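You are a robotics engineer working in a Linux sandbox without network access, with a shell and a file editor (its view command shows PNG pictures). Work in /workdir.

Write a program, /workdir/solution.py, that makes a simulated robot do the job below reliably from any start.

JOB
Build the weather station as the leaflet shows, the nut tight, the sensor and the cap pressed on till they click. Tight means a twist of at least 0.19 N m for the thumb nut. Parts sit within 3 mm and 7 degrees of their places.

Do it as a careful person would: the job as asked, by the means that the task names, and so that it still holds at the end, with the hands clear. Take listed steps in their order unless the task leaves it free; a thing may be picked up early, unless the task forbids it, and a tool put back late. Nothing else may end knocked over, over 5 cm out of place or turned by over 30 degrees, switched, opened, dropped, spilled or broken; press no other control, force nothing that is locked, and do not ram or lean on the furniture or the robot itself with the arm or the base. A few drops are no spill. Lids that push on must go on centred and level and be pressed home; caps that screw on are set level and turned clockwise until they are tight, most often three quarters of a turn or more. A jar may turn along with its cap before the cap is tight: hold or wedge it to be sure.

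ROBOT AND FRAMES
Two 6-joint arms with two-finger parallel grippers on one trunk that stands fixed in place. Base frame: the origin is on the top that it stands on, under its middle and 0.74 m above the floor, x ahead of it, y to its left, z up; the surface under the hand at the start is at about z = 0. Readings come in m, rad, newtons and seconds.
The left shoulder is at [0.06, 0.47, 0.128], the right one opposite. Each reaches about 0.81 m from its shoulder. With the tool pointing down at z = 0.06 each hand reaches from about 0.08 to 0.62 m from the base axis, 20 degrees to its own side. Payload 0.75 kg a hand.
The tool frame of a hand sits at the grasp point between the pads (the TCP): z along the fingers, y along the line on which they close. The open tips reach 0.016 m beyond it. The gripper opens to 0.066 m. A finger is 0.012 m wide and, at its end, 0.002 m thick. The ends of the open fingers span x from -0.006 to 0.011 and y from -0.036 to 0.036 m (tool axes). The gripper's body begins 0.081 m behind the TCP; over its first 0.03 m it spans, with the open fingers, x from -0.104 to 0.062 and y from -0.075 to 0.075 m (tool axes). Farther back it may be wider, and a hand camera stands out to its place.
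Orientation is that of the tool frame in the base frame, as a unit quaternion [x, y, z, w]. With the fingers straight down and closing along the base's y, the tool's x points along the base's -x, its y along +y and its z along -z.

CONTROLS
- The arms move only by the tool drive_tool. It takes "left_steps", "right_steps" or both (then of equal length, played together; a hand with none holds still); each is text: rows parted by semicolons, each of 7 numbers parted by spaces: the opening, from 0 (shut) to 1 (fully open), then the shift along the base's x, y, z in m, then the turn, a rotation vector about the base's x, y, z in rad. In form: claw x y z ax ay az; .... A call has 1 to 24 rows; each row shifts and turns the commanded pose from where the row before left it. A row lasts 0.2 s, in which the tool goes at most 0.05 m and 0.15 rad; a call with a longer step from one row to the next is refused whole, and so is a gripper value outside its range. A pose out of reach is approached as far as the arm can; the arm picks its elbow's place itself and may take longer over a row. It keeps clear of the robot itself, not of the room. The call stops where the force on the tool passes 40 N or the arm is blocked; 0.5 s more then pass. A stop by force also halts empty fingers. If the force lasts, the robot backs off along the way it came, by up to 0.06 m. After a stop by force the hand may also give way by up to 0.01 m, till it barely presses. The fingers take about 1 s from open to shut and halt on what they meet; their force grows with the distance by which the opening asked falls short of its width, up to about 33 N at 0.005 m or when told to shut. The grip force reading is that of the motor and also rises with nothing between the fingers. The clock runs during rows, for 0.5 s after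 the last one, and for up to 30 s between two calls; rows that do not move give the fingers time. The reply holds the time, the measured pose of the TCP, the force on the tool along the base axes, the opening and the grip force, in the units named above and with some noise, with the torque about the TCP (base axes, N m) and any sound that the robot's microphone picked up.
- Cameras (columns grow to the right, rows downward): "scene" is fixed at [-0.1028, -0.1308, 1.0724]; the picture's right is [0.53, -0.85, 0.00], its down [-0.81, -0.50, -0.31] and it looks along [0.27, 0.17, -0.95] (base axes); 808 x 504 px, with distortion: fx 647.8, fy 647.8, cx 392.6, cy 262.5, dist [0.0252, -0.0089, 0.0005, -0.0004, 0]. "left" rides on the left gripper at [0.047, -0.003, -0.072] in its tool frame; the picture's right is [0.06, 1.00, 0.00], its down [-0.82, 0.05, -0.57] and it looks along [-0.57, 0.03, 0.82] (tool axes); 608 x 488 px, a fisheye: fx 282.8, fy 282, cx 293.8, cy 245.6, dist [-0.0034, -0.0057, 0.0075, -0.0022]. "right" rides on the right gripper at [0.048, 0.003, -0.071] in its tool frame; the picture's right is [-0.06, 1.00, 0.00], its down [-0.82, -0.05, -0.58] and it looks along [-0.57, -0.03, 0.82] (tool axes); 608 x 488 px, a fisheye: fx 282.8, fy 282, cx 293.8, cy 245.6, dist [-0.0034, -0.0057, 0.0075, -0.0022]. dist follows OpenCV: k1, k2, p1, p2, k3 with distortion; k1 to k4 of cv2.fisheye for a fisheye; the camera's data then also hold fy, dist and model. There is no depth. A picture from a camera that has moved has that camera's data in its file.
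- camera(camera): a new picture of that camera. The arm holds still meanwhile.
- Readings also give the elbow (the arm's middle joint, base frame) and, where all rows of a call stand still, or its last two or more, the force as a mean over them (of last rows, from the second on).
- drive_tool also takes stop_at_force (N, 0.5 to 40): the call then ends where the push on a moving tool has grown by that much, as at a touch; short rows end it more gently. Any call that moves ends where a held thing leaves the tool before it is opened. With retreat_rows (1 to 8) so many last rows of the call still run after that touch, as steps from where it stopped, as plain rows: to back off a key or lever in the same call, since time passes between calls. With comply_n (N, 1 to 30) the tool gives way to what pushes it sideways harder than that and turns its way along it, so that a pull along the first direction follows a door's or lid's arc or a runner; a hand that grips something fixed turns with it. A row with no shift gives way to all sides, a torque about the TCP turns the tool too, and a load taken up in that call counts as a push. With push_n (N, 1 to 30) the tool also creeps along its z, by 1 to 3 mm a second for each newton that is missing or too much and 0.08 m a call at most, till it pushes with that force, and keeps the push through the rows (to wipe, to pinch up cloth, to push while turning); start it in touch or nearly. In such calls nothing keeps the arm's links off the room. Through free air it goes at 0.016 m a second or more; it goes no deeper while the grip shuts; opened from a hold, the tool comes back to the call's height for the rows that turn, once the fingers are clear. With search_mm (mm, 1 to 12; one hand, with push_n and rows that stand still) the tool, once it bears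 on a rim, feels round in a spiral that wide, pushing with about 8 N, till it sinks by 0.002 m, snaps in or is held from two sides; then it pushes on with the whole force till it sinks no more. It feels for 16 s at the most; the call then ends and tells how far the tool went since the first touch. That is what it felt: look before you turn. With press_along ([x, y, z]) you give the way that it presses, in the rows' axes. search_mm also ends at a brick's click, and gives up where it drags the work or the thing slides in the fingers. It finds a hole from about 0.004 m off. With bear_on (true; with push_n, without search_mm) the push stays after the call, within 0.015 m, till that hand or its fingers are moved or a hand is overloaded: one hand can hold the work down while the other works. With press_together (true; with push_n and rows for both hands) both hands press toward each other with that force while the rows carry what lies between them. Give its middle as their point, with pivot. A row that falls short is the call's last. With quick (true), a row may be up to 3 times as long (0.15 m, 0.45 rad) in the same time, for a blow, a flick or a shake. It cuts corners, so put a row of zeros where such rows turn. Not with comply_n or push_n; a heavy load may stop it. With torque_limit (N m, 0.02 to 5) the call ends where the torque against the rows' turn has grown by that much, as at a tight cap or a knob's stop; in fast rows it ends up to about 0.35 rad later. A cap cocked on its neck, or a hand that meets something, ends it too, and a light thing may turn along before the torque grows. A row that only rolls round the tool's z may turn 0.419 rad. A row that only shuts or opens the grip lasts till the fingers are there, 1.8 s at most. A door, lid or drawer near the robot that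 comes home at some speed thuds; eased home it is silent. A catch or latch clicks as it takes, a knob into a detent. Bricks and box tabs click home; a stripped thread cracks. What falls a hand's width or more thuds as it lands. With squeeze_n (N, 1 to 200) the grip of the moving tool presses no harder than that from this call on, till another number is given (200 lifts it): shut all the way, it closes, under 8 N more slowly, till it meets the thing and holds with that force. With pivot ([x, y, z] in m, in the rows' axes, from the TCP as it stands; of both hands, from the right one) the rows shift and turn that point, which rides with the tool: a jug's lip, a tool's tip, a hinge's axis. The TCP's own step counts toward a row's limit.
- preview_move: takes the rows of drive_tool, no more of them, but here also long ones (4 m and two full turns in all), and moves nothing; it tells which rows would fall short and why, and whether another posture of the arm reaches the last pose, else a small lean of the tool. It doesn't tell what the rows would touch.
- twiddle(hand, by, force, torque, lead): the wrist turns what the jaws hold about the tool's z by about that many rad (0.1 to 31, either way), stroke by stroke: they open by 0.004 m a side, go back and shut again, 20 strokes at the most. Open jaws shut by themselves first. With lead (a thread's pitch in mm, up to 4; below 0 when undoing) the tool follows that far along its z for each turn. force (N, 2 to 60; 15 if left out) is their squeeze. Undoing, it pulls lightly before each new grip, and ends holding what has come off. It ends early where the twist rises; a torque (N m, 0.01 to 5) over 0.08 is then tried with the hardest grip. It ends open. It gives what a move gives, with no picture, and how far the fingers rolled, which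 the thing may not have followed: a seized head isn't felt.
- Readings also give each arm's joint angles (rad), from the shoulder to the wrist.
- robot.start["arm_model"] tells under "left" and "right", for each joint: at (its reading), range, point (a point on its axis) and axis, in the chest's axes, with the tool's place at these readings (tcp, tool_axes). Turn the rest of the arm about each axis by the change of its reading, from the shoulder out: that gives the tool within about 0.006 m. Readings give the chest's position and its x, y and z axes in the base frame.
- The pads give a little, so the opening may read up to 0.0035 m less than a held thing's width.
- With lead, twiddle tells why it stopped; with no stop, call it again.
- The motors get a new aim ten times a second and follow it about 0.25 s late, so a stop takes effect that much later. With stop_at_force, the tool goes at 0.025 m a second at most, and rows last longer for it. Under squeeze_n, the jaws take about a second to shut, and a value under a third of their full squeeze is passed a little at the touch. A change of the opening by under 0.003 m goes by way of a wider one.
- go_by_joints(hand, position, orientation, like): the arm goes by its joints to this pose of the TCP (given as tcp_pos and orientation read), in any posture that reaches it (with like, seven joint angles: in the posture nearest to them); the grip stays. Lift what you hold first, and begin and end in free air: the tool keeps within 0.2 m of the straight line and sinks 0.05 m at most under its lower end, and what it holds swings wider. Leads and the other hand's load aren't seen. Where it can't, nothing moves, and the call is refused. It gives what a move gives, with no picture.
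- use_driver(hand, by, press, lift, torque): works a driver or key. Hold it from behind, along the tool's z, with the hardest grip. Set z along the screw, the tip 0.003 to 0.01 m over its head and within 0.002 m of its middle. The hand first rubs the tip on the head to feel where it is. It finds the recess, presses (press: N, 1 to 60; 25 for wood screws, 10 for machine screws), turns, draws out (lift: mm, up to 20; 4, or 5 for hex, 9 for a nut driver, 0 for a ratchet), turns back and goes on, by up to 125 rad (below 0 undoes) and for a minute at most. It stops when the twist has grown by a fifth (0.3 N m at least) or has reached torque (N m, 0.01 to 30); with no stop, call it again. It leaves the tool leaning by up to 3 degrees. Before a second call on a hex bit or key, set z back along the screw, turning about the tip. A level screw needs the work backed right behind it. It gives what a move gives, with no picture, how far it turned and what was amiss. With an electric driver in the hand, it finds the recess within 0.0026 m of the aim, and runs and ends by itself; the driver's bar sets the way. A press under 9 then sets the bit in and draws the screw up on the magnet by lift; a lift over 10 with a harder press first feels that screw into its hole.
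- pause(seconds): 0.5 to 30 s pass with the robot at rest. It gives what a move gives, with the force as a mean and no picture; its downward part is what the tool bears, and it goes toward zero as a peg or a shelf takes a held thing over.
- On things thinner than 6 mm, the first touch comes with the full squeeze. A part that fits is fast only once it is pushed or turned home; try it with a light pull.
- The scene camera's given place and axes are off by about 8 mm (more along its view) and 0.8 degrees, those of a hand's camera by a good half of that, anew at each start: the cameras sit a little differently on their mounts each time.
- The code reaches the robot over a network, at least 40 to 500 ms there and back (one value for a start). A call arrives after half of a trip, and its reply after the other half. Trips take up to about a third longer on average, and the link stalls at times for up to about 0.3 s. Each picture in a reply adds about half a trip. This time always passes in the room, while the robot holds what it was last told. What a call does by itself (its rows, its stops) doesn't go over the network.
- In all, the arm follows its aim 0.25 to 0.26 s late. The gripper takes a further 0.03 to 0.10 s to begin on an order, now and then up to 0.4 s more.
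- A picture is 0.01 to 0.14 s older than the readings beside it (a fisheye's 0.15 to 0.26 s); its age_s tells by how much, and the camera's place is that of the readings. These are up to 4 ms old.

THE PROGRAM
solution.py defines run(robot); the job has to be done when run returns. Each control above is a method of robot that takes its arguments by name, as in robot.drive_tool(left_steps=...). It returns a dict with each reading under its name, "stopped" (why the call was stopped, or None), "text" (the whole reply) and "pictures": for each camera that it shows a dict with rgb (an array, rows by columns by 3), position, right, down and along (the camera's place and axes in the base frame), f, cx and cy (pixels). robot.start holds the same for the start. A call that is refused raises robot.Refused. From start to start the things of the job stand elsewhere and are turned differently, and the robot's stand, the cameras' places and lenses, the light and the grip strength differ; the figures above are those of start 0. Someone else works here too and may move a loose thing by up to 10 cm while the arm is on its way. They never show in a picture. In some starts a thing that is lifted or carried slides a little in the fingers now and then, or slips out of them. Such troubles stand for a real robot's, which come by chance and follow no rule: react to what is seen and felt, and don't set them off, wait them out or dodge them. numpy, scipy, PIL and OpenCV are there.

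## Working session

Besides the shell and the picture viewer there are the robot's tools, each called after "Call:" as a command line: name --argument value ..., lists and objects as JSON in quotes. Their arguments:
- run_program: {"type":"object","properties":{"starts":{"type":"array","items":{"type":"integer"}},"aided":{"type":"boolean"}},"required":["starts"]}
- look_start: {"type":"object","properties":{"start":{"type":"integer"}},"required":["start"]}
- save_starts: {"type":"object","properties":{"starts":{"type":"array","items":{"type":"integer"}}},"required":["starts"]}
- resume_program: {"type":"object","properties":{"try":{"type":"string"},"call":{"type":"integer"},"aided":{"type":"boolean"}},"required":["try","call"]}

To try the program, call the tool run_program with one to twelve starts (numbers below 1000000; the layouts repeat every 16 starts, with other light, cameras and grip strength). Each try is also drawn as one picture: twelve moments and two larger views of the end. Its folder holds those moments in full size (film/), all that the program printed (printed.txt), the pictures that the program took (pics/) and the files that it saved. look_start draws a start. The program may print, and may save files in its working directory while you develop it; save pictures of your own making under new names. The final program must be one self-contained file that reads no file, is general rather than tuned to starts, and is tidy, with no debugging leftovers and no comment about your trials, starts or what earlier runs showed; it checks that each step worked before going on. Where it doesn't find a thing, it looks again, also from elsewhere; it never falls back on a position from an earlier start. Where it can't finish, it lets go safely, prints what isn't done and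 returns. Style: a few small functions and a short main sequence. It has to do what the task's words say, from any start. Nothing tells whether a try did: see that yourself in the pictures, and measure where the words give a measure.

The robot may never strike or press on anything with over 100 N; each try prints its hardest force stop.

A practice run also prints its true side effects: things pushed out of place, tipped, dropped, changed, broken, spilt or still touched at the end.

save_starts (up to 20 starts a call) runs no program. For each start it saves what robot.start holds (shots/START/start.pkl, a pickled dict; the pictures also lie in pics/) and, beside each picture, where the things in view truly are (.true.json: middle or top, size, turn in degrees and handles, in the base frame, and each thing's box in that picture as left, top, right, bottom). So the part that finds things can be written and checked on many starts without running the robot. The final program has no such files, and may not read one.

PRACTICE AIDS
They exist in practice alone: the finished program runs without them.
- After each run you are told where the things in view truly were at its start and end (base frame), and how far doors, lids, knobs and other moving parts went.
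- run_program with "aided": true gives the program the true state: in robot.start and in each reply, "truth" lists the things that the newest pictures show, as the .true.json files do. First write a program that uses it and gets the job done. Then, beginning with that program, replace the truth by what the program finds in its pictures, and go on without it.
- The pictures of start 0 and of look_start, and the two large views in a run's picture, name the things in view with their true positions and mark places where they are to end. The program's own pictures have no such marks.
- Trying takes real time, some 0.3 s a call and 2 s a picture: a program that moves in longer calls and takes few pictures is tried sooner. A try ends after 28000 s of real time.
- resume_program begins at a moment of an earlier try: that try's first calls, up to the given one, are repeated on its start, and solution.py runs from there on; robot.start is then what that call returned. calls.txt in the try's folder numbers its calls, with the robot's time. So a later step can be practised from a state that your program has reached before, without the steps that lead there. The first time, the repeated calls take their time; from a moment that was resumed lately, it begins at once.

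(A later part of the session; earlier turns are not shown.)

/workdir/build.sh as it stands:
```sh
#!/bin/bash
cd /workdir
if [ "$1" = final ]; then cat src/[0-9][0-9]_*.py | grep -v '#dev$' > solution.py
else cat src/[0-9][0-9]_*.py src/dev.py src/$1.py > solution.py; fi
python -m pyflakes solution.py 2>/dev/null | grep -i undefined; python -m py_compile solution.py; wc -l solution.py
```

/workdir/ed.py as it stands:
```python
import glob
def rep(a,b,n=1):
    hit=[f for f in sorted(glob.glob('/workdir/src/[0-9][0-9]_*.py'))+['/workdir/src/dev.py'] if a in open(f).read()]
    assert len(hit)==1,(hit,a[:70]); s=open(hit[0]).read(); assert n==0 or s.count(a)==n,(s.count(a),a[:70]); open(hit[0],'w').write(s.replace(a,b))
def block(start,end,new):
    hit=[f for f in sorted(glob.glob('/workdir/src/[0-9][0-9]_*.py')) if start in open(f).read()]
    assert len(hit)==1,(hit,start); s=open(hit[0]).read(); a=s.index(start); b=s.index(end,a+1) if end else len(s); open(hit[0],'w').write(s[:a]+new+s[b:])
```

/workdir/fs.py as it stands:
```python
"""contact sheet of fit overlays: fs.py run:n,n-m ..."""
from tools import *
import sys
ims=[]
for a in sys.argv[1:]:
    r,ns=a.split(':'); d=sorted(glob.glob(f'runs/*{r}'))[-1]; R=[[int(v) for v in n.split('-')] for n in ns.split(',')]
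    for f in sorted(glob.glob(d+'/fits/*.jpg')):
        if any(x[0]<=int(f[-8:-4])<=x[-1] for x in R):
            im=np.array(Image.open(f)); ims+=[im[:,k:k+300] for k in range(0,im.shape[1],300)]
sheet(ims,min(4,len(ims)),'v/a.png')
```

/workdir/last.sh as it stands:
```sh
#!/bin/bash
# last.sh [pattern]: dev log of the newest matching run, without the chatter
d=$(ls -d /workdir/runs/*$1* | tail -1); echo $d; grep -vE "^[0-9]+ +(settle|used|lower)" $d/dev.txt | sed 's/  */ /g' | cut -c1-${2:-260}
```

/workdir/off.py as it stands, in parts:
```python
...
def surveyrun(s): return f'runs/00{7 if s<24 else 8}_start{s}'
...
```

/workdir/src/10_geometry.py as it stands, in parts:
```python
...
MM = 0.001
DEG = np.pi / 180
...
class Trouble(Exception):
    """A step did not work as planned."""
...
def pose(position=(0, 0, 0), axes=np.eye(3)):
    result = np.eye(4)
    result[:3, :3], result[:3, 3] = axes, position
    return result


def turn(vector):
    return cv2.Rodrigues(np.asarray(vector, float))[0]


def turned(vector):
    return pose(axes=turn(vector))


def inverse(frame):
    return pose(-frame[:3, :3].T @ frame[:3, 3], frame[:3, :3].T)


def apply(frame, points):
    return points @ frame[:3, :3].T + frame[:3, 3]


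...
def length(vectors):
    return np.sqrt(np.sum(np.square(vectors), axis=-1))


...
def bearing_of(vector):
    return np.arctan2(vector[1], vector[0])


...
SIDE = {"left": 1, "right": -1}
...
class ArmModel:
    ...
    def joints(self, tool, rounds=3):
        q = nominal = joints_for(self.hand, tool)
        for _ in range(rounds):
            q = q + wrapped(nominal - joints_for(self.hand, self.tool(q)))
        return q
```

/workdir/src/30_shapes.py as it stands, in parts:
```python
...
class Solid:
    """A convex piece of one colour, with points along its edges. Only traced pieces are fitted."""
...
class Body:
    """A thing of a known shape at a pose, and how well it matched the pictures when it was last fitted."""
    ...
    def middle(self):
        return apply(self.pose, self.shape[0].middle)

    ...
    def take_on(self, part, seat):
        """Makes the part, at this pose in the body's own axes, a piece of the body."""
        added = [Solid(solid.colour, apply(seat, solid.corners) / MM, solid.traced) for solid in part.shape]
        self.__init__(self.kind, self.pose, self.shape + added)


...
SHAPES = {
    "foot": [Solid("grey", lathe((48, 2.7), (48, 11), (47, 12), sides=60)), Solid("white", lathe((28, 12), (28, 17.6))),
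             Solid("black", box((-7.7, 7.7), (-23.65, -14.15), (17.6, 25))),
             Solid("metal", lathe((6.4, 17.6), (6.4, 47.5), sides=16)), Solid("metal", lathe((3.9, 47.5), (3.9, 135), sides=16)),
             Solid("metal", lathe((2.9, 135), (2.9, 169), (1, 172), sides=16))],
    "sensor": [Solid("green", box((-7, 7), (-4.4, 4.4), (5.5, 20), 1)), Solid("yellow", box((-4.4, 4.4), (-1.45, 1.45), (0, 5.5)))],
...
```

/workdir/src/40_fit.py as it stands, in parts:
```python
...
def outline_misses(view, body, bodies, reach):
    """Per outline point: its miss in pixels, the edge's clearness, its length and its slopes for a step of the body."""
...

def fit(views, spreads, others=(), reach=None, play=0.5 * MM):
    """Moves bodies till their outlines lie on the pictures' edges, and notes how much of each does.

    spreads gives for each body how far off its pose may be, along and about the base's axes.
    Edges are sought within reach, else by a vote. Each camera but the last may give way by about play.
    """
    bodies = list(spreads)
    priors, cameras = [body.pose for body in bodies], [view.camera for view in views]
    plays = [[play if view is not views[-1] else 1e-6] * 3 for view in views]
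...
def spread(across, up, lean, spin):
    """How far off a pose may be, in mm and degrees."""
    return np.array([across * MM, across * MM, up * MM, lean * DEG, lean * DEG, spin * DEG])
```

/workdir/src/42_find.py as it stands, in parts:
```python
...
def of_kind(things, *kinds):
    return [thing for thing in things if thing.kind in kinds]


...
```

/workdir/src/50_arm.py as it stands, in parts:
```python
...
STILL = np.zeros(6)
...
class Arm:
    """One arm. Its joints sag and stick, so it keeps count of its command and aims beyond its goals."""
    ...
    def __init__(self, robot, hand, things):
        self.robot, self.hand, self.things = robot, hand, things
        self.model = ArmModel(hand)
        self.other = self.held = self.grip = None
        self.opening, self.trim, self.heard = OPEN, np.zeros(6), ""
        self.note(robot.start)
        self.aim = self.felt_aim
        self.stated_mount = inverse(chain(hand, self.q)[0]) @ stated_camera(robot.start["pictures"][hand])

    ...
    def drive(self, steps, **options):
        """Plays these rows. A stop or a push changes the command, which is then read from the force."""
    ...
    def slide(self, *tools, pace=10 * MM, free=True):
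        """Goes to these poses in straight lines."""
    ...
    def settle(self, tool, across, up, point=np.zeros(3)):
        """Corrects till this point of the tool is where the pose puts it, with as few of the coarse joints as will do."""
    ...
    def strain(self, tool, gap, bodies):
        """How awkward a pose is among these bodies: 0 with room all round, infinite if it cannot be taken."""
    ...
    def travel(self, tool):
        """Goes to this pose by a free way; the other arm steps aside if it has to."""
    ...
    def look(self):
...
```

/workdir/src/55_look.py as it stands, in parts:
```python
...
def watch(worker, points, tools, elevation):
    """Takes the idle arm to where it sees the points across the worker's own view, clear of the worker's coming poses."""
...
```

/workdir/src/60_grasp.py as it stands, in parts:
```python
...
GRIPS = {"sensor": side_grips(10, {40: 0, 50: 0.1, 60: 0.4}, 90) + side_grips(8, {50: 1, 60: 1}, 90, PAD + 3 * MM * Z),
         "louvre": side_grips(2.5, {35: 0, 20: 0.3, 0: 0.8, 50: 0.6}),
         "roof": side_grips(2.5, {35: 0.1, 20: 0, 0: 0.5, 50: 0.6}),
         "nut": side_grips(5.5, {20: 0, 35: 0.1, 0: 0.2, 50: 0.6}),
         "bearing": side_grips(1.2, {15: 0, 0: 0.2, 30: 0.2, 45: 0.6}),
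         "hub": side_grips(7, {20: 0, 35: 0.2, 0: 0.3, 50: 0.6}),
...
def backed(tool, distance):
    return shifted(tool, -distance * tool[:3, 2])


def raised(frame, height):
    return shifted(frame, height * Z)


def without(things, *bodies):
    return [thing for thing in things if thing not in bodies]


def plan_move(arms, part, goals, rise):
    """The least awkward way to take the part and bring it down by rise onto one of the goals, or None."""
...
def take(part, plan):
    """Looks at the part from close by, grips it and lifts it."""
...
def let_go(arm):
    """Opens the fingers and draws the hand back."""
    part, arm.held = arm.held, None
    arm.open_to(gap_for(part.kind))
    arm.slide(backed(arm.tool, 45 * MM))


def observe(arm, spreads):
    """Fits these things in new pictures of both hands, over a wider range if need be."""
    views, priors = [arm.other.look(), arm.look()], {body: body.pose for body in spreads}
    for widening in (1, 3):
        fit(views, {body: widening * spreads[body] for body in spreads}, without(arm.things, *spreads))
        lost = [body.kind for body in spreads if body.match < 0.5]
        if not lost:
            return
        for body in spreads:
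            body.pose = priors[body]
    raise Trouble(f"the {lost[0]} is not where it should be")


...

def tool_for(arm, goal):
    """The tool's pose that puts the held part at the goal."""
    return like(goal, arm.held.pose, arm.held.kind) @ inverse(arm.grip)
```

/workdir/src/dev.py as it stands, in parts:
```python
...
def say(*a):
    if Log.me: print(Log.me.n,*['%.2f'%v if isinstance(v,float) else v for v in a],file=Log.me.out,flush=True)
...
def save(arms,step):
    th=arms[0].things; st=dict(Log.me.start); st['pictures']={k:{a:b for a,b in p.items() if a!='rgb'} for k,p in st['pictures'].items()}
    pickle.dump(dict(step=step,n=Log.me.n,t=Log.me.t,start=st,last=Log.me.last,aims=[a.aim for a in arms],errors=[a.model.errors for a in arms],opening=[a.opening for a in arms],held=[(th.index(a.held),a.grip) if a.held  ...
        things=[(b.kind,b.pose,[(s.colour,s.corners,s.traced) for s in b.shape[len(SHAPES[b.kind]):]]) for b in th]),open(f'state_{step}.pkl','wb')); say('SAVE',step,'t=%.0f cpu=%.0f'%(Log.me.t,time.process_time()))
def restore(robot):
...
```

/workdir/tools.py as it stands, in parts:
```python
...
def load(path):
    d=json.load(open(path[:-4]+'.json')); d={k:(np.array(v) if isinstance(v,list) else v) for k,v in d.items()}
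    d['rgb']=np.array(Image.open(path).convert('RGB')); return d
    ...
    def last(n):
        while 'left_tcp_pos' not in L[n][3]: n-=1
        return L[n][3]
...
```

```bash
cd /workdir && export OMP_NUM_THREADS=1 && python - <<'E'
from ed import *
rep('''            self.aim = self.felt_aim
        return reply''','''            self.aim, self.other.aim = self.felt_aim, self.other.felt_aim
        return reply''')
rep('''def fit(views, spreads, others=(), reach=None, play=0.5 * MM):''','''def best_spin(views, body, bodies, span):
    """The body's pose, spun about its z by up to span degrees, that puts most of its outline on edges."""
    def score(frame):
        body.pose = frame
        miss, clear, size = map(np.concatenate, zip(*(outline_misses(view, body, bodies, 1.5 * MM)[:3] for view in views)))
        return size @ (clear / (1 + (miss / 2) ** 2) - 0.4)

    return max([body.pose @ turned(angle * DEG * Z) for angle in range(-span, span + 1, 3)], key=score)


def fit(views, spreads, others=(), reach=None, play=0.5 * MM):''')
block('def observe(','def tool_for','''def observe(arm, spreads, spin=0):
    """Fits these things in new pictures of both hands, over a wider range if need be. The last may have spun that far."""
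    views, priors, others = [arm.other.look(), arm.look()], {body: body.pose for body in spreads}, without(arm.things, *spreads)
    for widening in (1, 3):
        fit(views, {body: widening * spreads[body] for body in spreads}, others)
        if spin:
            *_, last = spreads
            last.pose = best_spin(views, last, arm.things, spin)
            fit(views, spreads, others, reach=1.5 * MM)
        lost = [body.kind for body in spreads if body.match < 0.5]
        if not lost:
            return
        for body in spreads:
            body.pose = priors[body]
    raise Trouble(f"the {lost[0]} is not where it should be")


def measure(arm, base):
    """Finds how the held part sits in the hand, and where the thing is that it goes onto."""
    observe(arm, {arm.held: spread(2.5, 2.5, 5, 5), base: spread(3, 1, 0.6, 4)}, 24 * (arm.held.kind == "cup"))
    arm.grip = inverse(arm.tool) @ arm.held.pose


''')
open('src/70_build.py','a').write('''

def insert(arm, base, seat, depth, nose, play):
    """Lowers the held part into its seat, which it first meets depth higher up; after a miss it aims anew."""
    def tool_at(height):
        return tool_for(arm, base.pose @ raised(seat, height))

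    def height_now():
        return apply(inverse(base.pose @ seat) @ arm.held.pose, nose)[2] - nose[2]

    for _ in range(14):
        arm.slide(tool_at(depth + 5 * MM))
        measure(arm, base)
        arm.settle(tool_at(depth + 3 * MM), play, 1.5 * MM, apply(arm.grip, nose))
        for height in np.linspace(depth - 6 * MM, -2 * MM, 2 + int(depth / (14 * MM))):
            arm.slide(tool_at(height), pace=4 * MM, free=False)
            say("dip", height / MM, (apply(inverse(base.pose @ seat) @ arm.held.pose, nose) - nose) / MM, arm.force)  #dev
            if height_now() > min(height + 7 * MM, depth - 1.5 * MM):
                break
        measure(arm, base)
        say("now", (apply(inverse(base.pose @ seat) @ arm.held.pose, nose) - nose) / MM)  #dev
        if height_now() < 2.5 * MM:
            return
    raise Trouble(f"the {arm.held.kind} does not go into its place")
''')
E
cat > src/e9.py <<'E'
def run(robot):
    arms,step=restore(robot); th=arms[0].things; foot=of_kind(th,'foot')[0]; cap=of_kind(th,'cap')[0]; th.remove(cap)
    foot.shape=[Solid(s.colour,s.corners/MM,False) for s in foot.shape if s.middle[2]<.136 and s.bulky]
    foot.take_on(Body('hub',pose()),pose(140.7*MM*Z)); foot.take_on(cap,pose(164.1*MM*Z))
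    observe(arms[0],{foot:spread(3,1,.6,4)},60)
    seats=[turned(k*120*DEG*Z)@pose(np.array([17,0,168.5])*MM) for k in range(3)]; nose=-21.4*MM*Z
    for k in range(3):
        plans=[(plan,part) for part in of_kind(th,'cup') if (plan:=plan_move(arms,part,[foot.pose@s for s in seats],30*MM))]
        say('plans',[(p.arm.hand,round(p.cost,2)) for p,_ in plans])
        if not plans: break
        plan,part=min(plans,key=lambda e:e[0].cost); arm=plan.arm; seat=seats.pop(np.argmin([length(apply(foot.pose,s[:3,3])-plan.goal[:3,3]) for s in seats]))
        say('q',arm.model.joints(part.pose@plan.grip),arm.model.joints(plan.goal@plan.grip))
        take(part,plan); tools=[raised(plan.goal@plan.grip,h*MM) for h in (32,15,0)]; arm.travel(tools[0]); mouth=apply(plan.goal,-6.8*MM*Z)
        watch(arm,np.array([mouth+MM*Z,mouth+10*MM*Z]),tools+[backed(tools[-1],45*MM)],30*DEG)
        measure(arm,foot); arm.drive([STILL]); save(arms,f'over{k}')
        insert(arm,foot,seat,14.6*MM,nose,.6*MM); let_go(arm)
        observe(arm,{part:spread(3,3,5,5),foot:spread(3,1,.6,4)},24); foot.take_on(part,seat); th.remove(part); arm.drive([STILL]); save(arms,f'cup{k}')
E
./build.sh e9; echo 027_start17:pressed > load.txt
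```

```text
1471 solution.py
```

Call:
resume_program --try "027_start17" --call 602

```text
start 17: the program ran to its end; ended at 1119 s after 39 calls; force stops 0; side effects: none; picture: runs/028_start17/film.png
truly, at the start (base frame, m): mast foot middle [0.308, 0.021, 0.086], turned -87.0 degrees; louvre dish middle [0.07, 0.132, 0.008], turned -28.0 degrees; louvre dish middle [0.329, 0.132, 0.008], turned 164.0 degrees; louvre dish middle [0.364, 0.256, 0.008], turned -5.0 degrees; louvre dish middle [0.183, 0.271, 0.008], turned 106.0 degrees; roof dish middle [0.338, 0.394, 0.008], turned 155.0 degrees; ball bearing middle [0.264, -0.151, 0.021], turned -90.0 degrees; rotor hub middle [0.207, -0.259, 0.017], turned -142.0 degrees; wind cup middle [0.481, -0.195, 0.008], turned 58.0 degrees; wind cup middle [0.192, 0.035, 0.008], turned 29.0 degrees; wind cup middle [0.12, -0.097, 0.008], turned 102.0 degrees; humidity sensor middle [0.395, -0.05, 0.01], turned 14.0 degrees; thumb nut middle [0.173, -0.085, 0.007], turned 1.0 degrees; mast cap middle [0.226, 0.169, 0.012], turned -102.0 degrees; parts board middle [0.302, -0.196, 0.014], turned -90.0 degrees; leaflet middle [0.546, 0.119, 0.133], turned -85.0 degrees
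truly, at the end (base frame, m): mast foot middle [0.279, 0.044, 0.086], turned -164.0 degrees; louvre dish middle [0.278, 0.044, 0.052], turned 144.0 degrees; louvre dish middle [0.279, 0.044, 0.084], turned -70.0 degrees; louvre dish middle [0.278, 0.044, 0.1], turned 20.0 degrees; louvre dish middle [0.279, 0.044, 0.068], turned 155.0 degrees; roof dish middle [0.279, 0.044, 0.116], turned -72.0 degrees; rotor hub middle [0.278, 0.044, 0.151], turned 93.0 degrees; wind cup middle [0.481, -0.195, 0.008], turned 58.0 degrees; wind cup middle [0.192, 0.035, 0.008], turned 29.0 degrees; wind cup middle [0.239, 0.023, 0.166], turned -147.0 degrees; humidity sensor middle [0.273, 0.062, 0.03], turned -164.0 degrees; thumb nut middle [0.279, 0.044, 0.131], turned 128.0 degrees; mast cap middle [0.279, 0.044, 0.176], turned 171.0 degrees; parts board middle [0.302, -0.196, 0.014], turned -90.0 degrees; leaflet middle [0.546, 0.119, 0.133], turned -85.0 degrees
```

```bash
cd /workdir && ./last.sh "" 200 | sed -E 's/the commanded pose.*//' | head -70
```

```text
/workdir/runs/028_start17
602 resumed 027_start17:pressed [ 0.1 -0.2 0. ] [ 0. -0.1 0.1]
604 fit observe foot 0.75/964 d[ 0.7 -0.7 0. -0. -0.3 0.2]
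604 fit observe foot 0.94/1042 d[-0. 0.1 0. 0.1 0. -0.7]
604 plans [('left', np.float64(4.35)), ('right', np.float64(2.76)), ('right', np.float64(1.22))]
604 q [ 1.43 0.28 1.93 0.01 0.94 -0.36] [0.84 0.43 1.89 1.91 1.2 2.34]
608 fit take cup 0.87/723 d[-0.1 0.4 -0.3 2.9 -0.2 -0.8]
613 gap 3.90 4.20
616 watch 0.26 False
619 fit observe cup 0.49/416 d[ 0.3 0.3 -0.5 -2. -1.2 -0.9] foot 0.92/1407 d[ 0.9 1.4 0.2 0.6 -0. -0.2] rel [ -8.5 -14.3 202.2] [-1.8 0.7] -122
619 fit observe cup 0.50/418 d[-0.1 0.1 -0. -0.4 -0.3 0.1] foot 0.92/1407 d[-0. 0.2 0. 0.1 0. 0. ] rel [ -8.7 -14.2 202.1] [-2.2 1. ] -122
619 fit observe cup 0.56/442 d[-0.9 3.2 -0.3 -2.6 -2.4 3.1] foot 0.92/1407 d[ 0.9 1.5 0.2 0.7 -0. -0.2] rel [-11. -12.1 202.4] [-3.1 0.7] -118
619 fit observe cup 0.61/442 d[ 0.4 -0.3 0.1 1.4 1. -0.2] foot 0.92/1408 d[ 0. 0. 0. 0. 0. -0.] rel [-10.5 -12.2 202.5] [-1.6 -0.1] -118
620 SAVE over0 t=1090 cpu=7
623 fit observe cup 0.69/486 d[ 0.3 -0.1 -0.1 1.3 0.6 -0.1] foot 0.86/1264 d[ 0.1 0.3 0.2 0.1 -0. -0.2] rel [ -6.9 -14.2 186.8] [ 1. -1.6] -121
623 fit observe cup 0.68/487 d[ 0.1 0. -0. 0.3 0.3 0.1] foot 0.86/1264 d[-0. 0. -0. 0. 0. 0.] rel [ -6.9 -14.1 186.8] [ 1.4 -1.7] -121
632 dip 8.60 [-2.23 -0.12 9.26] [ 4.5 3. -2. ]
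633 dip 3.30 [-1.15 0.46 3.18] [ 0.4 -0.4 -1.1]
634 dip -2.00 [-1.34 -0.42 0.25] [ 2.3 2.6 -2. ]
636 fit observe cup 0.76/297 d[-0.2 -0.4 0.5 4. 1.6 -0.8] foot 0.75/1262 d[-0.4 -0.6 -0.1 -0. 0.1 -0.6] rel [ -8.9 -15. 169.1] [ 3.2 -3.7] -120
636 fit observe cup 0.77/297 d[ 0. -0. 0. 0.1 0.1 -0. ] foot 0.77/1262 d[-0.1 -0.1 0. -0. 0.1 -2.9] rel [ -8.9 -15. 169.1] [ 3.2 -3.9] -120
636 now [-0.16 -1.95 0.68]
640 fit observe cup 0.73/445 d[-0.7 0.8 -0.1 1. -0.5 0.1] foot 0.85/1023 d[-1.1 0.2 -0.2 -0.1 0.2 -0.5] rel [ -8.9 -14.9 169.2] [ 3.2 -5.1] -120
640 fit observe cup 0.78/448 d[-0.1 -0.2 0.1 -0.4 -0.7 0.6] foot 0.85/1024 d[-0.1 -0.2 0. -0. 0.1 -0. ] rel [ -9. -15. 169.2] [ 2.4 -5.2] -119
641 SAVE cup0 t=1119 cpu=12
641 plans []
```

```bash
cd /workdir && python fs.py 028_start17:600-700; grep settle runs/028_start17/dev.txt | sed 's/  */ /g'
```

```text
610 settle [-0.19 1.24 -1.54] [ 0.25 0.14 -0.09]
611 settle [-0.6 -1.33 -0.93] [-0.57 0.2 -0.1 ]
612 settle [ 0.06 0.75 -0.33] [-0.16 0.17 -0.1 ]
623 settle [-1.54 -0.6 -0.69] [-2.16 -0.54 0.57]
624 settle [-0.95 0.06 -2.19] [-0.63 0.24 0.35]
625 settle [0.22 0.88 0.75] [ 0.36 0. -0.09]
626 settle [0.46 0.9 1.24] [ 0.46 0.34 -0.25]
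627 settle [0.32 0.77 1.37] [ 0.67 0.22 -0.26]
628 settle [-0.58 -0.35 -0.97] [ 0.3 0.41 -0.17]
629 settle [-0.62 -0.4 -1.07] [ 0.43 0.19 -0.08]
630 settle [-0.62 -0.5 -1.17] [ 0.44 0.19 -0.08]
```

View /workdir/v/a.png

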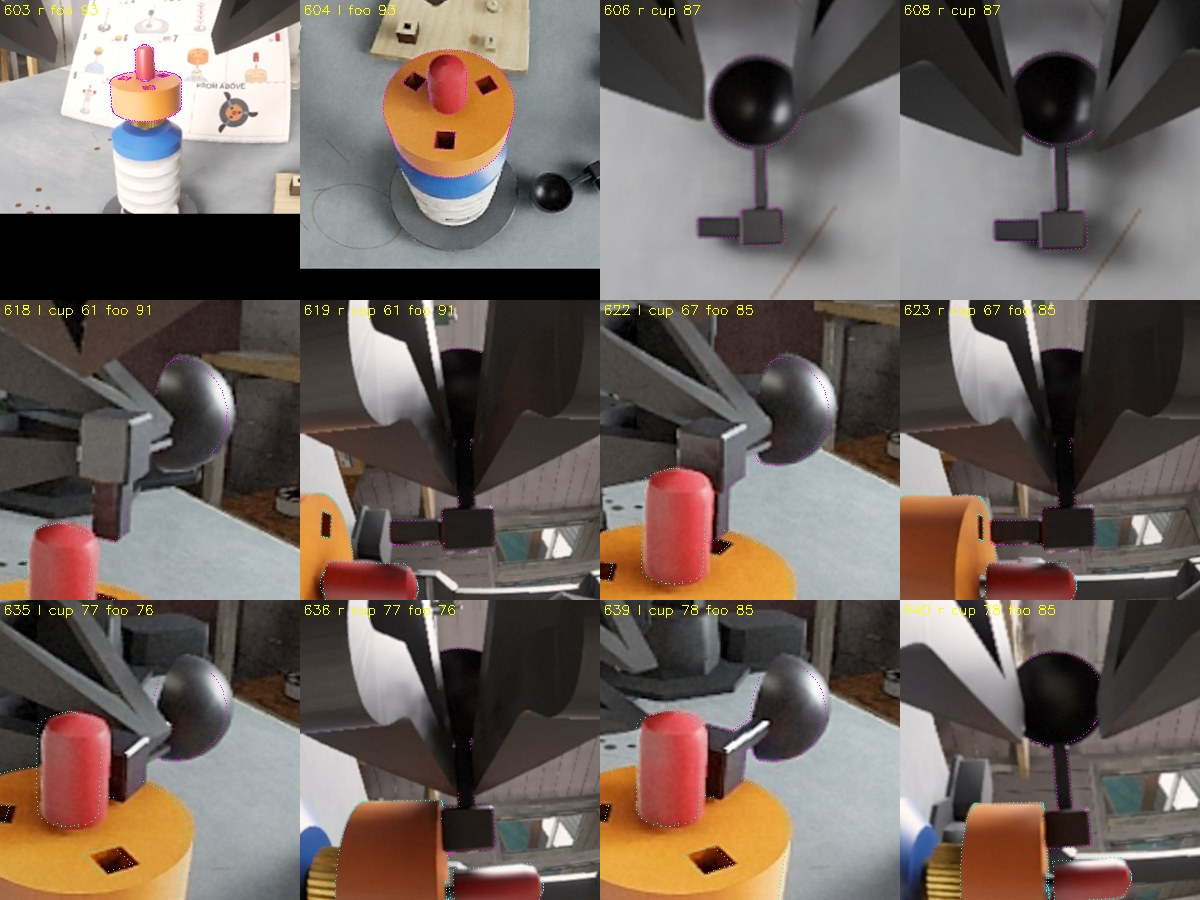

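```bash
cd /workdir && export OMP_NUM_THREADS=1 && cat > c3.py <<'E'
from off import *
def say(*a): pass
class R: start=pickle.load(open('shots/0/start.pkl','rb'))
S=pickle.load(open('runs/028_start17/state_over0.pkl','rb'))
th=[Body(k,p,SHAPES[k]+[Solid(c,P/MM,t) for c,P,t in e]) for k,p,e in S['things'] if k in('post','stand','leaflet','foot','board')]
foot=of_kind(th,'foot')[0]; A=[Arm(R,h,th) for h in SIDE]
print('leaflets',[(s,(p[:2,3]*1e3).round().tolist(),round(bearing_of(p[:,1])/DEG)) for s in range(16,32) for k,p in pickle.load(open(surveyrun(s)+'/things.pkl','rb')) if k=='leaflet'])
for x,y in((.17,0),(.22,0),(.27,0),(.2,.05),(.28,.044),(.15,.1),(.22,.1)):
    out=[]
    for a in A:
        for side in (0,1):
          s=''
          for yaw in range(0,360,15):
            foot.pose=pose([x,y,0],turn(yaw*DEG*Z)); g=foot.pose@pose(np.array([17,0,168.5])*MM)
            c=min(c+a.strain(g@grip,.018,th)+a.strain(raised(g@grip,.03),.018,th) for c,grip in GRIPS['cup'][:10] if (grip[0,0]>0)==side)
            s+='.' if c>9 else str(int(c))
          out.append(s)
    print(x,y,*out)
E
python c3.py
```

```text
leaflets [(16, [467.0, -23.0], -2), (17, [441.0, 109.0], 5), (18, [477.0, -49.0], 0), (19, [337.0, 67.0], -5), (20, [443.0, 31.0], 3), (21, [472.0, 128.0], 5), (22, [478.0, 2.0], -2), (23, [396.0, 27.0], 2), (24, [450.0, -98.0], 3), (25, [422.0, 82.0], -3), (26, [488.0, -80.0], 0), (27, [411.0, -34.0], 10), (28, [445.0, 195.0], -3), (29, [473.0, -11.0], -3), (30, [467.0, 53.0], 3), (31, [442.0, 76.0], 4)]
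0.17 0 .....511111121.......... .....74333335346........ 111112............111121 33334...............3373
0.22 0 ......211111122.3....... ......433333.333........ 111113............111121 33346.............333443
0.27 0 ......41111111111.33.... ......63333343335.8..... 11112............2111111 3345..............333633
0.2 0.05 ......211111111......... ......433333.3333....... 11112..............11121 3334...............43363
0.28 0.044 .......11111121111213... .......4333344333.44.... 1112..............111111 334............7..333633
0.15 0.1 ......21111111114....... .....7433334433334...... 11112...............1111 3335...................3
0.22 0.1 ......311111111111...... ......633333533333...... 1112...............21121 334................43353
```

```bash
cd /workdir && ls src && wc -l src/*.py && cat build.sh && cat src/10_geometry.py src/20_views.py
```

```text
10_geometry.py
20_views.py
30_shapes.py
40_fit.py
42_find.py
45_space.py
50_arm.py
55_look.py
60_grasp.py
70_build.py
dev.py
e1.py
e10.py
e2.py
e3.py
e4.py
e5.py
e6.py
e7.py
e8.py
e9.py
kin.py
x_base.py
  152 src/10_geometry.py
  166 src/20_views.py
  130 src/30_shapes.py
  136 src/40_fit.py
  148 src/42_find.py
   76 src/45_space.py
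  202 src/50_arm.py
   90 src/55_look.py
  143 src/60_grasp.py
  154 src/70_build.py
   57 src/dev.py
   46 src/e1.py
   34 src/e10.py
   36 src/e2.py
   15 src/e3.py
   22 src/e4.py
   39 src/e5.py
   14 src/e6.py
    9 src/e7.py
   13 src/e8.py
   17 src/e9.py
   23 src/kin.py
   35 src/x_base.py
 1757 total
#!/bin/bash
cd /workdir
if [ "$1" = final ]; then cat src/[0-9][0-9]_*.py | grep -v '#dev$' > solution.py
else cat src/[0-9][0-9]_*.py src/dev.py src/$1.py > solution.py; fi
python -m pyflakes solution.py 2>/dev/null | grep -i undefined; python -m py_compile solution.py; wc -l solution.py
"""Builds the weather station of the leaflet with two soft arms and their hand cameras.

The arms first calibrate themselves from their own pictures. Every part is then found by fitting
its outline to pictures, and is picked, measured in the hand, steered to its place and checked.
Poses are 4 x 4 matrices in the base frame. Lengths are in m, those of the shapes in mm.
"""
import collections
import functools
import itertools

import cv2
import numpy as np
from scipy.spatial import ConvexHull
from scipy.spatial.distance import cdist
from scipy.spatial.transform import Rotation

MM = 0.001
DEG = np.pi / 180
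X, Y, Z = np.eye(3)


class Trouble(Exception):
    """A step did not work as planned."""


# ---------------------------------------------------------------- poses

def pose(position=(0, 0, 0), axes=np.eye(3)):
    result = np.eye(4)
    result[:3, :3], result[:3, 3] = axes, position
    return result


def turn(vector):
    return cv2.Rodrigues(np.asarray(vector, float))[0]


def turned(vector):
    return pose(axes=turn(vector))


def inverse(frame):
    return pose(-frame[:3, :3].T @ frame[:3, 3], frame[:3, :3].T)


def apply(frame, points):
    return points @ frame[:3, :3].T + frame[:3, 3]


def shifted(frame, shift):
    return pose(frame[:3, 3] + shift, frame[:3, :3])


def stepped(frame, step):
    """The frame shifted by step[:3] and turned about its own origin by step[3:]."""
    return pose(frame[:3, 3] + step[:3], turn(step[3:]) @ frame[:3, :3])


def step_between(start, end):
    rotation = Rotation.from_matrix(end[:3, :3] @ start[:3, :3].T)
    return np.concatenate([end[:3, 3] - start[:3, 3], rotation.as_rotvec()])


def length(vectors):
    return np.sqrt(np.sum(np.square(vectors), axis=-1))


def unit(vectors):
    return vectors / np.maximum(length(vectors), 1e-12)[..., None]


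def heading(angle):
    return np.array([np.cos(angle), np.sin(angle), 0])


def bearing_of(vector):
    return np.arctan2(vector[1], vector[0])


def wrapped(angle, period=2 * np.pi):
    return (angle + period / 2) % period - period / 2


def angle_between(a, b):
    return np.arccos(np.clip(a @ b, -1, 1))


# ---------------------------------------------------------------- arm kinematics

SIDE = {"left": 1, "right": -1}
UPPER_ARM, FOREARM, HAND = np.array([0.05955, 0, 0.3]), 0.3, 0.19974
JOINT_RANGE = np.array([[-3.0, -1.7, 0.42, -2.9, 0.22, -2.95], [3.0, 1.15, 3.0, 2.9, 2.12, 2.95]])
CAMERA_MOUNT = {"left": pose([0.0474, -0.0029, -0.071], turn([-0.49064, -0.46182, 1.45901])),
                "right": pose([0.0474, 0.0029, -0.071], turn([-0.46856, -0.49797, 1.57385]))}


def shoulder(hand):
    return np.array([0.06, 0.47 * SIDE[hand], 0.128])


def chain(hand, q):
    """The tool's pose as the motors read it, and a point and the axis of each joint."""
    upper = turn(q[0] * Z) @ turn(q[1] * Y)
    lower = upper @ turn((q[2] - np.pi / 2) * Y) @ turn(q[3] * X)
    tool = lower @ turn((q[4] + np.pi / 2) * Y) @ turn(q[5] * Z)
    root = shoulder(hand)
    elbow = root + upper @ UPPER_ARM
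    wrist = elbow + lower[:, 0] * FOREARM
    return (pose(wrist + tool[:, 2] * HAND, tool), np.array([root, root, elbow, wrist, wrist, wrist]),
            np.array([Z, upper[:, 1], upper[:, 1], lower[:, 0], lower[:, 1], tool[:, 2]]))


def joints_for(hand, tool):
    """The joint angles at which the motors read this pose; out of reach, the elbow comes out straight."""
    wrist = tool[:3, 3] - tool[:3, 2] * HAND - shoulder(hand)
    upper, crook = length(UPPER_ARM), np.arctan2(UPPER_ARM[0], UPPER_ARM[2])
    bend = np.arccos(np.clip((wrist @ wrist - upper ** 2 - FOREARM ** 2) / (2 * upper * FOREARM), -1, 1))
    lean = np.arctan2(length(wrist[:2]), wrist[2]) - np.arctan2(FOREARM * np.sin(bend), upper + FOREARM * np.cos(bend))
    m = (turn(bearing_of(wrist) * Z) @ turn((lean + bend - np.pi / 2) * Y)).T @ tool[:3, :3]
    return np.array([bearing_of(wrist), lean - crook, bend + crook, np.arctan2(m[1, 2], -m[2, 2]),
                     np.arccos(np.clip(m[0, 2], -1, 1)), np.arctan2(m[0, 1], -m[0, 0])])


def weight_torques(tool, points, axes):
    """The torques of the arm's own weight about its joints."""
    middles = [(points[1] + points[2]) / 2, (points[2] + points[3]) / 2, points[3] + tool[:3, :3] @ [-0.015, 0, 0.09]]
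    levers = np.array(middles)[:, None] - points
    borne = np.arange(6) < np.array([[2], [3], [6]])
    return 7.8 * np.sum(borne * (axes[:, 1] * levers[..., 0] - axes[:, 0] * levers[..., 1]), axis=0)


class ArmModel:
    """Where a hand and its camera truly are: errors of the stand, joints, camera mount and flex."""
    SPREAD = np.array([8, 8, 8, 10, 10, 1, 15, 15, 15, 60, 40, 40, 5, 5, 5, 7, 7, 7, 0.01, 1, 2, 5, 5, 5]) * 1e-3

    def __init__(self, hand):
        self.hand, self.errors = hand, np.zeros(24)

    def tool(self, q):
        e = self.errors
        true_q = q + e[6:12] + e[18:] * weight_torques(*chain(self.hand, q))
        stand = pose(shoulder(self.hand))
        return stepped(stand, e[:6]) @ inverse(stand) @ chain(self.hand, true_q)[0]

    def mount(self):
        return stepped(CAMERA_MOUNT[self.hand], self.errors[12:18])

    def joints(self, tool, rounds=3):
        q = nominal = joints_for(self.hand, tool)
        for _ in range(rounds):
            q = q + wrapped(nominal - joints_for(self.hand, self.tool(q)))
        return q


# ---------------------------------------------------------------- pictures

class View:
    """A hand camera's picture, with the joint angles and the finger gap at which it was taken."""

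    def __init__(self, picture, model, q, gap):
        self.lens, self.model, self.q, self.gap = picture, model, q, gap
        self.rgb, self.focal = picture["rgb"], picture["f"]
        self.locate()

    def locate(self):
        self.tool = self.model.tool(self.q)
        self.camera = self.tool @ self.model.mount()
        self.hands = [fingers(self.tool, self.gap)]

    def stretch(self, angle):
        k, square = self.lens["dist"], angle * angle
        return 1 + square * (k[0] + square * (k[1] + square * (k[2] + square * k[3])))

    def pixels(self, points):
        x, y, z = np.moveaxis(apply(inverse(self.camera), points), -1, 0)
        radius = np.maximum(np.hypot(x, y), 1e-9)
        angle = np.minimum(np.arctan2(radius, z), 1.5)
        scale = angle * self.stretch(angle) / radius
        return np.stack([self.lens["cx"] + self.focal * scale * x, self.lens["cy"] + self.lens["fy"] * scale * y], -1)

    def rays(self, pixels):
        """Unit rays in the camera's axes."""
        flat = (pixels - [self.lens["cx"], self.lens["cy"]]) / [self.focal, self.lens["fy"]]
        angle = length(flat)
        for _ in range(4):
            angle = length(flat) / self.stretch(angle)
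        return np.column_stack([unit(flat) * np.sin(angle)[:, None], np.cos(angle)])

    def shows(self, pixels, rim=6):
        size = np.array(self.rgb.shape[1::-1])
        inside = np.all((pixels > rim) & (pixels < size - 1 - rim), axis=-1)
        return inside & (length(pixels - [self.lens["cx"], self.lens["cy"]]) < 1.07 * self.focal - rim)

    def open_area(self, bodies, rim):
        """The part of the picture that neither the lens's rim, the fingers nor these bodies cover."""
        area = cv2.circle(np.zeros(self.rgb.shape[:2], np.uint8), (round(self.lens["cx"]), round(self.lens["cy"])),
                          round(1.07 * self.focal), 1, -1)
        for body in self.hands + bodies:
            for solid in body.shape:
                pixels = self.pixels(apply(body.pose, solid.edges[:, 0]))
                pixels = pixels[length(pixels - [self.lens["cx"], self.lens["cy"]]) < 1.4 * self.focal]
                if len(pixels):
                    cv2.fillConvexPoly(area, cv2.convexHull(pixels.round().astype(np.int32)), 0)
        return cv2.erode(area, np.ones((2 * rim + 1, 2 * rim + 1)))


def sample(image, pixels):
    return cv2.remap(image, pixels.astype(np.float32), None, cv2.INTER_LINEAR, borderMode=cv2.BORDER_CONSTANT)


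# ---------------------------------------------------------------- calibration

def features(view):
    finder = cv2.SIFT_create(1200, contrastThreshold=0.02, enable_precise_upscale=True)
    points, marks = finder.detectAndCompute(cv2.cvtColor(view.rgb, cv2.COLOR_RGB2GRAY), view.open_area([], 22))
    return (view.rays(np.array([p.pt for p in points])), np.array([p.size for p in points]),
            np.sqrt(marks / marks.sum(axis=1, keepdims=True)))


def match_views(views):
    """For features seen twice: the numbers of both views, both rays, and how unsharp they are."""
    found = [features(view) for view in views]
    matches = []
    for i, j in itertools.combinations(range(len(views)), 2):
        likeness = found[i][2] @ found[j][2].T
        a, b = np.arange(len(likeness)), likeness.argmax(axis=1)
        best, mutual = likeness[a, b], likeness.argmax(axis=0)[b] == a
        likeness[a, b] = 0
        keep = mutual & (1 - best < 0.6 * (1 - likeness.max(axis=1)))
        u, v, size = found[i][0][a[keep]], found[j][0][b[keep]], found[i][1][a[keep]] + found[j][1][b[keep]]
        if len(u) >= 15:
            agree = cv2.findEssentialMat(u[:, :2] / u[:, 2:], v[:, :2] / v[:, 2:], np.eye(3), cv2.RANSAC, 0.99, 0.006, 100)[1]
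            if agree is not None and agree.sum() >= 12:
                matches += [(i, j, u[k], v[k], np.hypot(1, size[k] / 12)) for k in np.flatnonzero(agree)]
    return [np.array(column) for column in zip(*matches)]


def match_rays(views, matches):
    """For each match, in the base frame: the way between both cameras, both rays and the first camera's place."""
    i, j, u, v, _ = matches
    cameras = np.array([view.camera for view in views])
    a, b = np.einsum("nij,nj->ni", cameras[i, :3, :3], u), np.einsum("nij,nj->ni", cameras[j, :3, :3], v)
    return cameras[j, :3, 3] - cameras[i, :3, 3], a, b, cameras[i, :3, 3]


def match_misses(views, matches):
    """The angles by which matched rays miss each other, and their slopes for a step of either camera."""
    (base, a, b, _), blur = match_rays(views, matches), matches[4]
    across_a, across_b, normal = np.cross(base, a), np.cross(b, base), np.cross(a, b)
    scale = np.sqrt(length(across_a) ** 2 + length(across_b) ** 2 + 1e-6)[:, None]
    miss = np.sum(base * normal, axis=1, keepdims=True) / scale
    by_shift = normal - miss * (np.cross(a, across_a) - np.cross(b, across_b)) / scale
    weight = 1 / (scale * blur[:, None])
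    return (miss[:, 0] / blur, np.hstack([-by_shift, np.cross(a, across_b)]) * weight,
            np.hstack([by_shift, np.cross(b, across_a)]) * weight)


def camera_slopes(view, models):
    """How the view's camera moves with each error of the arm models."""
    slopes = np.zeros((6, len(models), 24))
    for k in range(24):
        view.model.errors[k] += 1e-5
        moved = view.model.tool(view.q) @ view.model.mount()
        view.model.errors[k] -= 1e-5
        slopes[:, models.index(view.model), k] = step_between(view.camera, moved) / 1e-5
    return slopes.reshape(6, -1)


def calibrate(models, views, matches):
    """Sets the arm models so that the rays of matched features meet."""
    stiffness = np.tile(ArmModel.SPREAD, len(models)) ** -2
    for scale in np.r_[np.geomspace(0.05, 0.002, 12), [0.002] * 4]:
        miss, by_first, by_second = match_misses(views, matches)
        slopes = np.zeros((len(miss), len(stiffness)))
        for k, view in enumerate(views):
            own = camera_slopes(view, models)
            slopes[matches[0] == k] += by_first[matches[0] == k] @ own
            slopes[matches[1] == k] += by_second[matches[1] == k] @ own
        weighted = slopes.T * (0.1 / scale ** 2 / (1 + (miss / scale) ** 2) ** 2)
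        errors = np.concatenate([model.errors for model in models])
        errors -= np.linalg.solve(weighted @ slopes + np.diag(stiffness), weighted @ miss + stiffness * errors)
        for model, part in zip(models, errors.reshape(-1, 24)):
            model.errors = part
        for view in views:
            view.locate()
    return np.median(abs(miss))


def landmarks(views, matches):
    """The points at which matched rays meet."""
    base, a, b, eyes = match_rays(views, matches)
    normal = np.cross(a, b)
    depth = np.sum(np.cross(base, b) * unit(normal), axis=1) / np.maximum(length(normal), 0.01)
    sure = (length(normal) > 0.12) & (abs(np.sum(base * unit(normal), axis=1)) < MM) & (depth > 0) & (depth < 0.7)
    return (eyes + a * depth[:, None])[sure]


def plane_through(points, widths, slopes):
    """The plane z = slopes . (x, y, 1) that most points lie on, narrowed down from a first guess."""
    terms = np.column_stack([points[:, :2], np.ones(len(points))])
    crowd = np.sum(cdist(points, points[::len(points) // 500 + 1]) < 0.02, axis=1) + 1
    for width in widths:
        miss = points[:, 2] - terms @ slopes
        weighted = terms.T / (1 + (miss / width) ** 2) ** 2 / np.sqrt(crowd)
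        slopes = slopes + np.linalg.solve(weighted @ terms + 0.01 * np.eye(3), weighted @ miss)
    return slopes, abs(points[:, 2] - terms @ slopes) < 2 * widths[-1]


def level(models, views, points):
    """Sets both stands so that the table, the lowest layer of points near z = 0, lies at z = 0."""
    points = points[abs(points[:, 2] + 2 * MM) < 9 * MM]
    slopes, _ = plane_through(points, np.geomspace(3, 0.6, 12) * MM, np.quantile(points[:, 2], 0.25) * Z)
    table = pose(slopes[2] * Z, turn([slopes[1], -slopes[0], 0]))
    for model in models:
        stand = pose(shoulder(model.hand))
        model.errors[:6] = step_between(stand, inverse(table) @ stepped(stand, model.errors[:6]))
    for view in views:
        view.locate()
```

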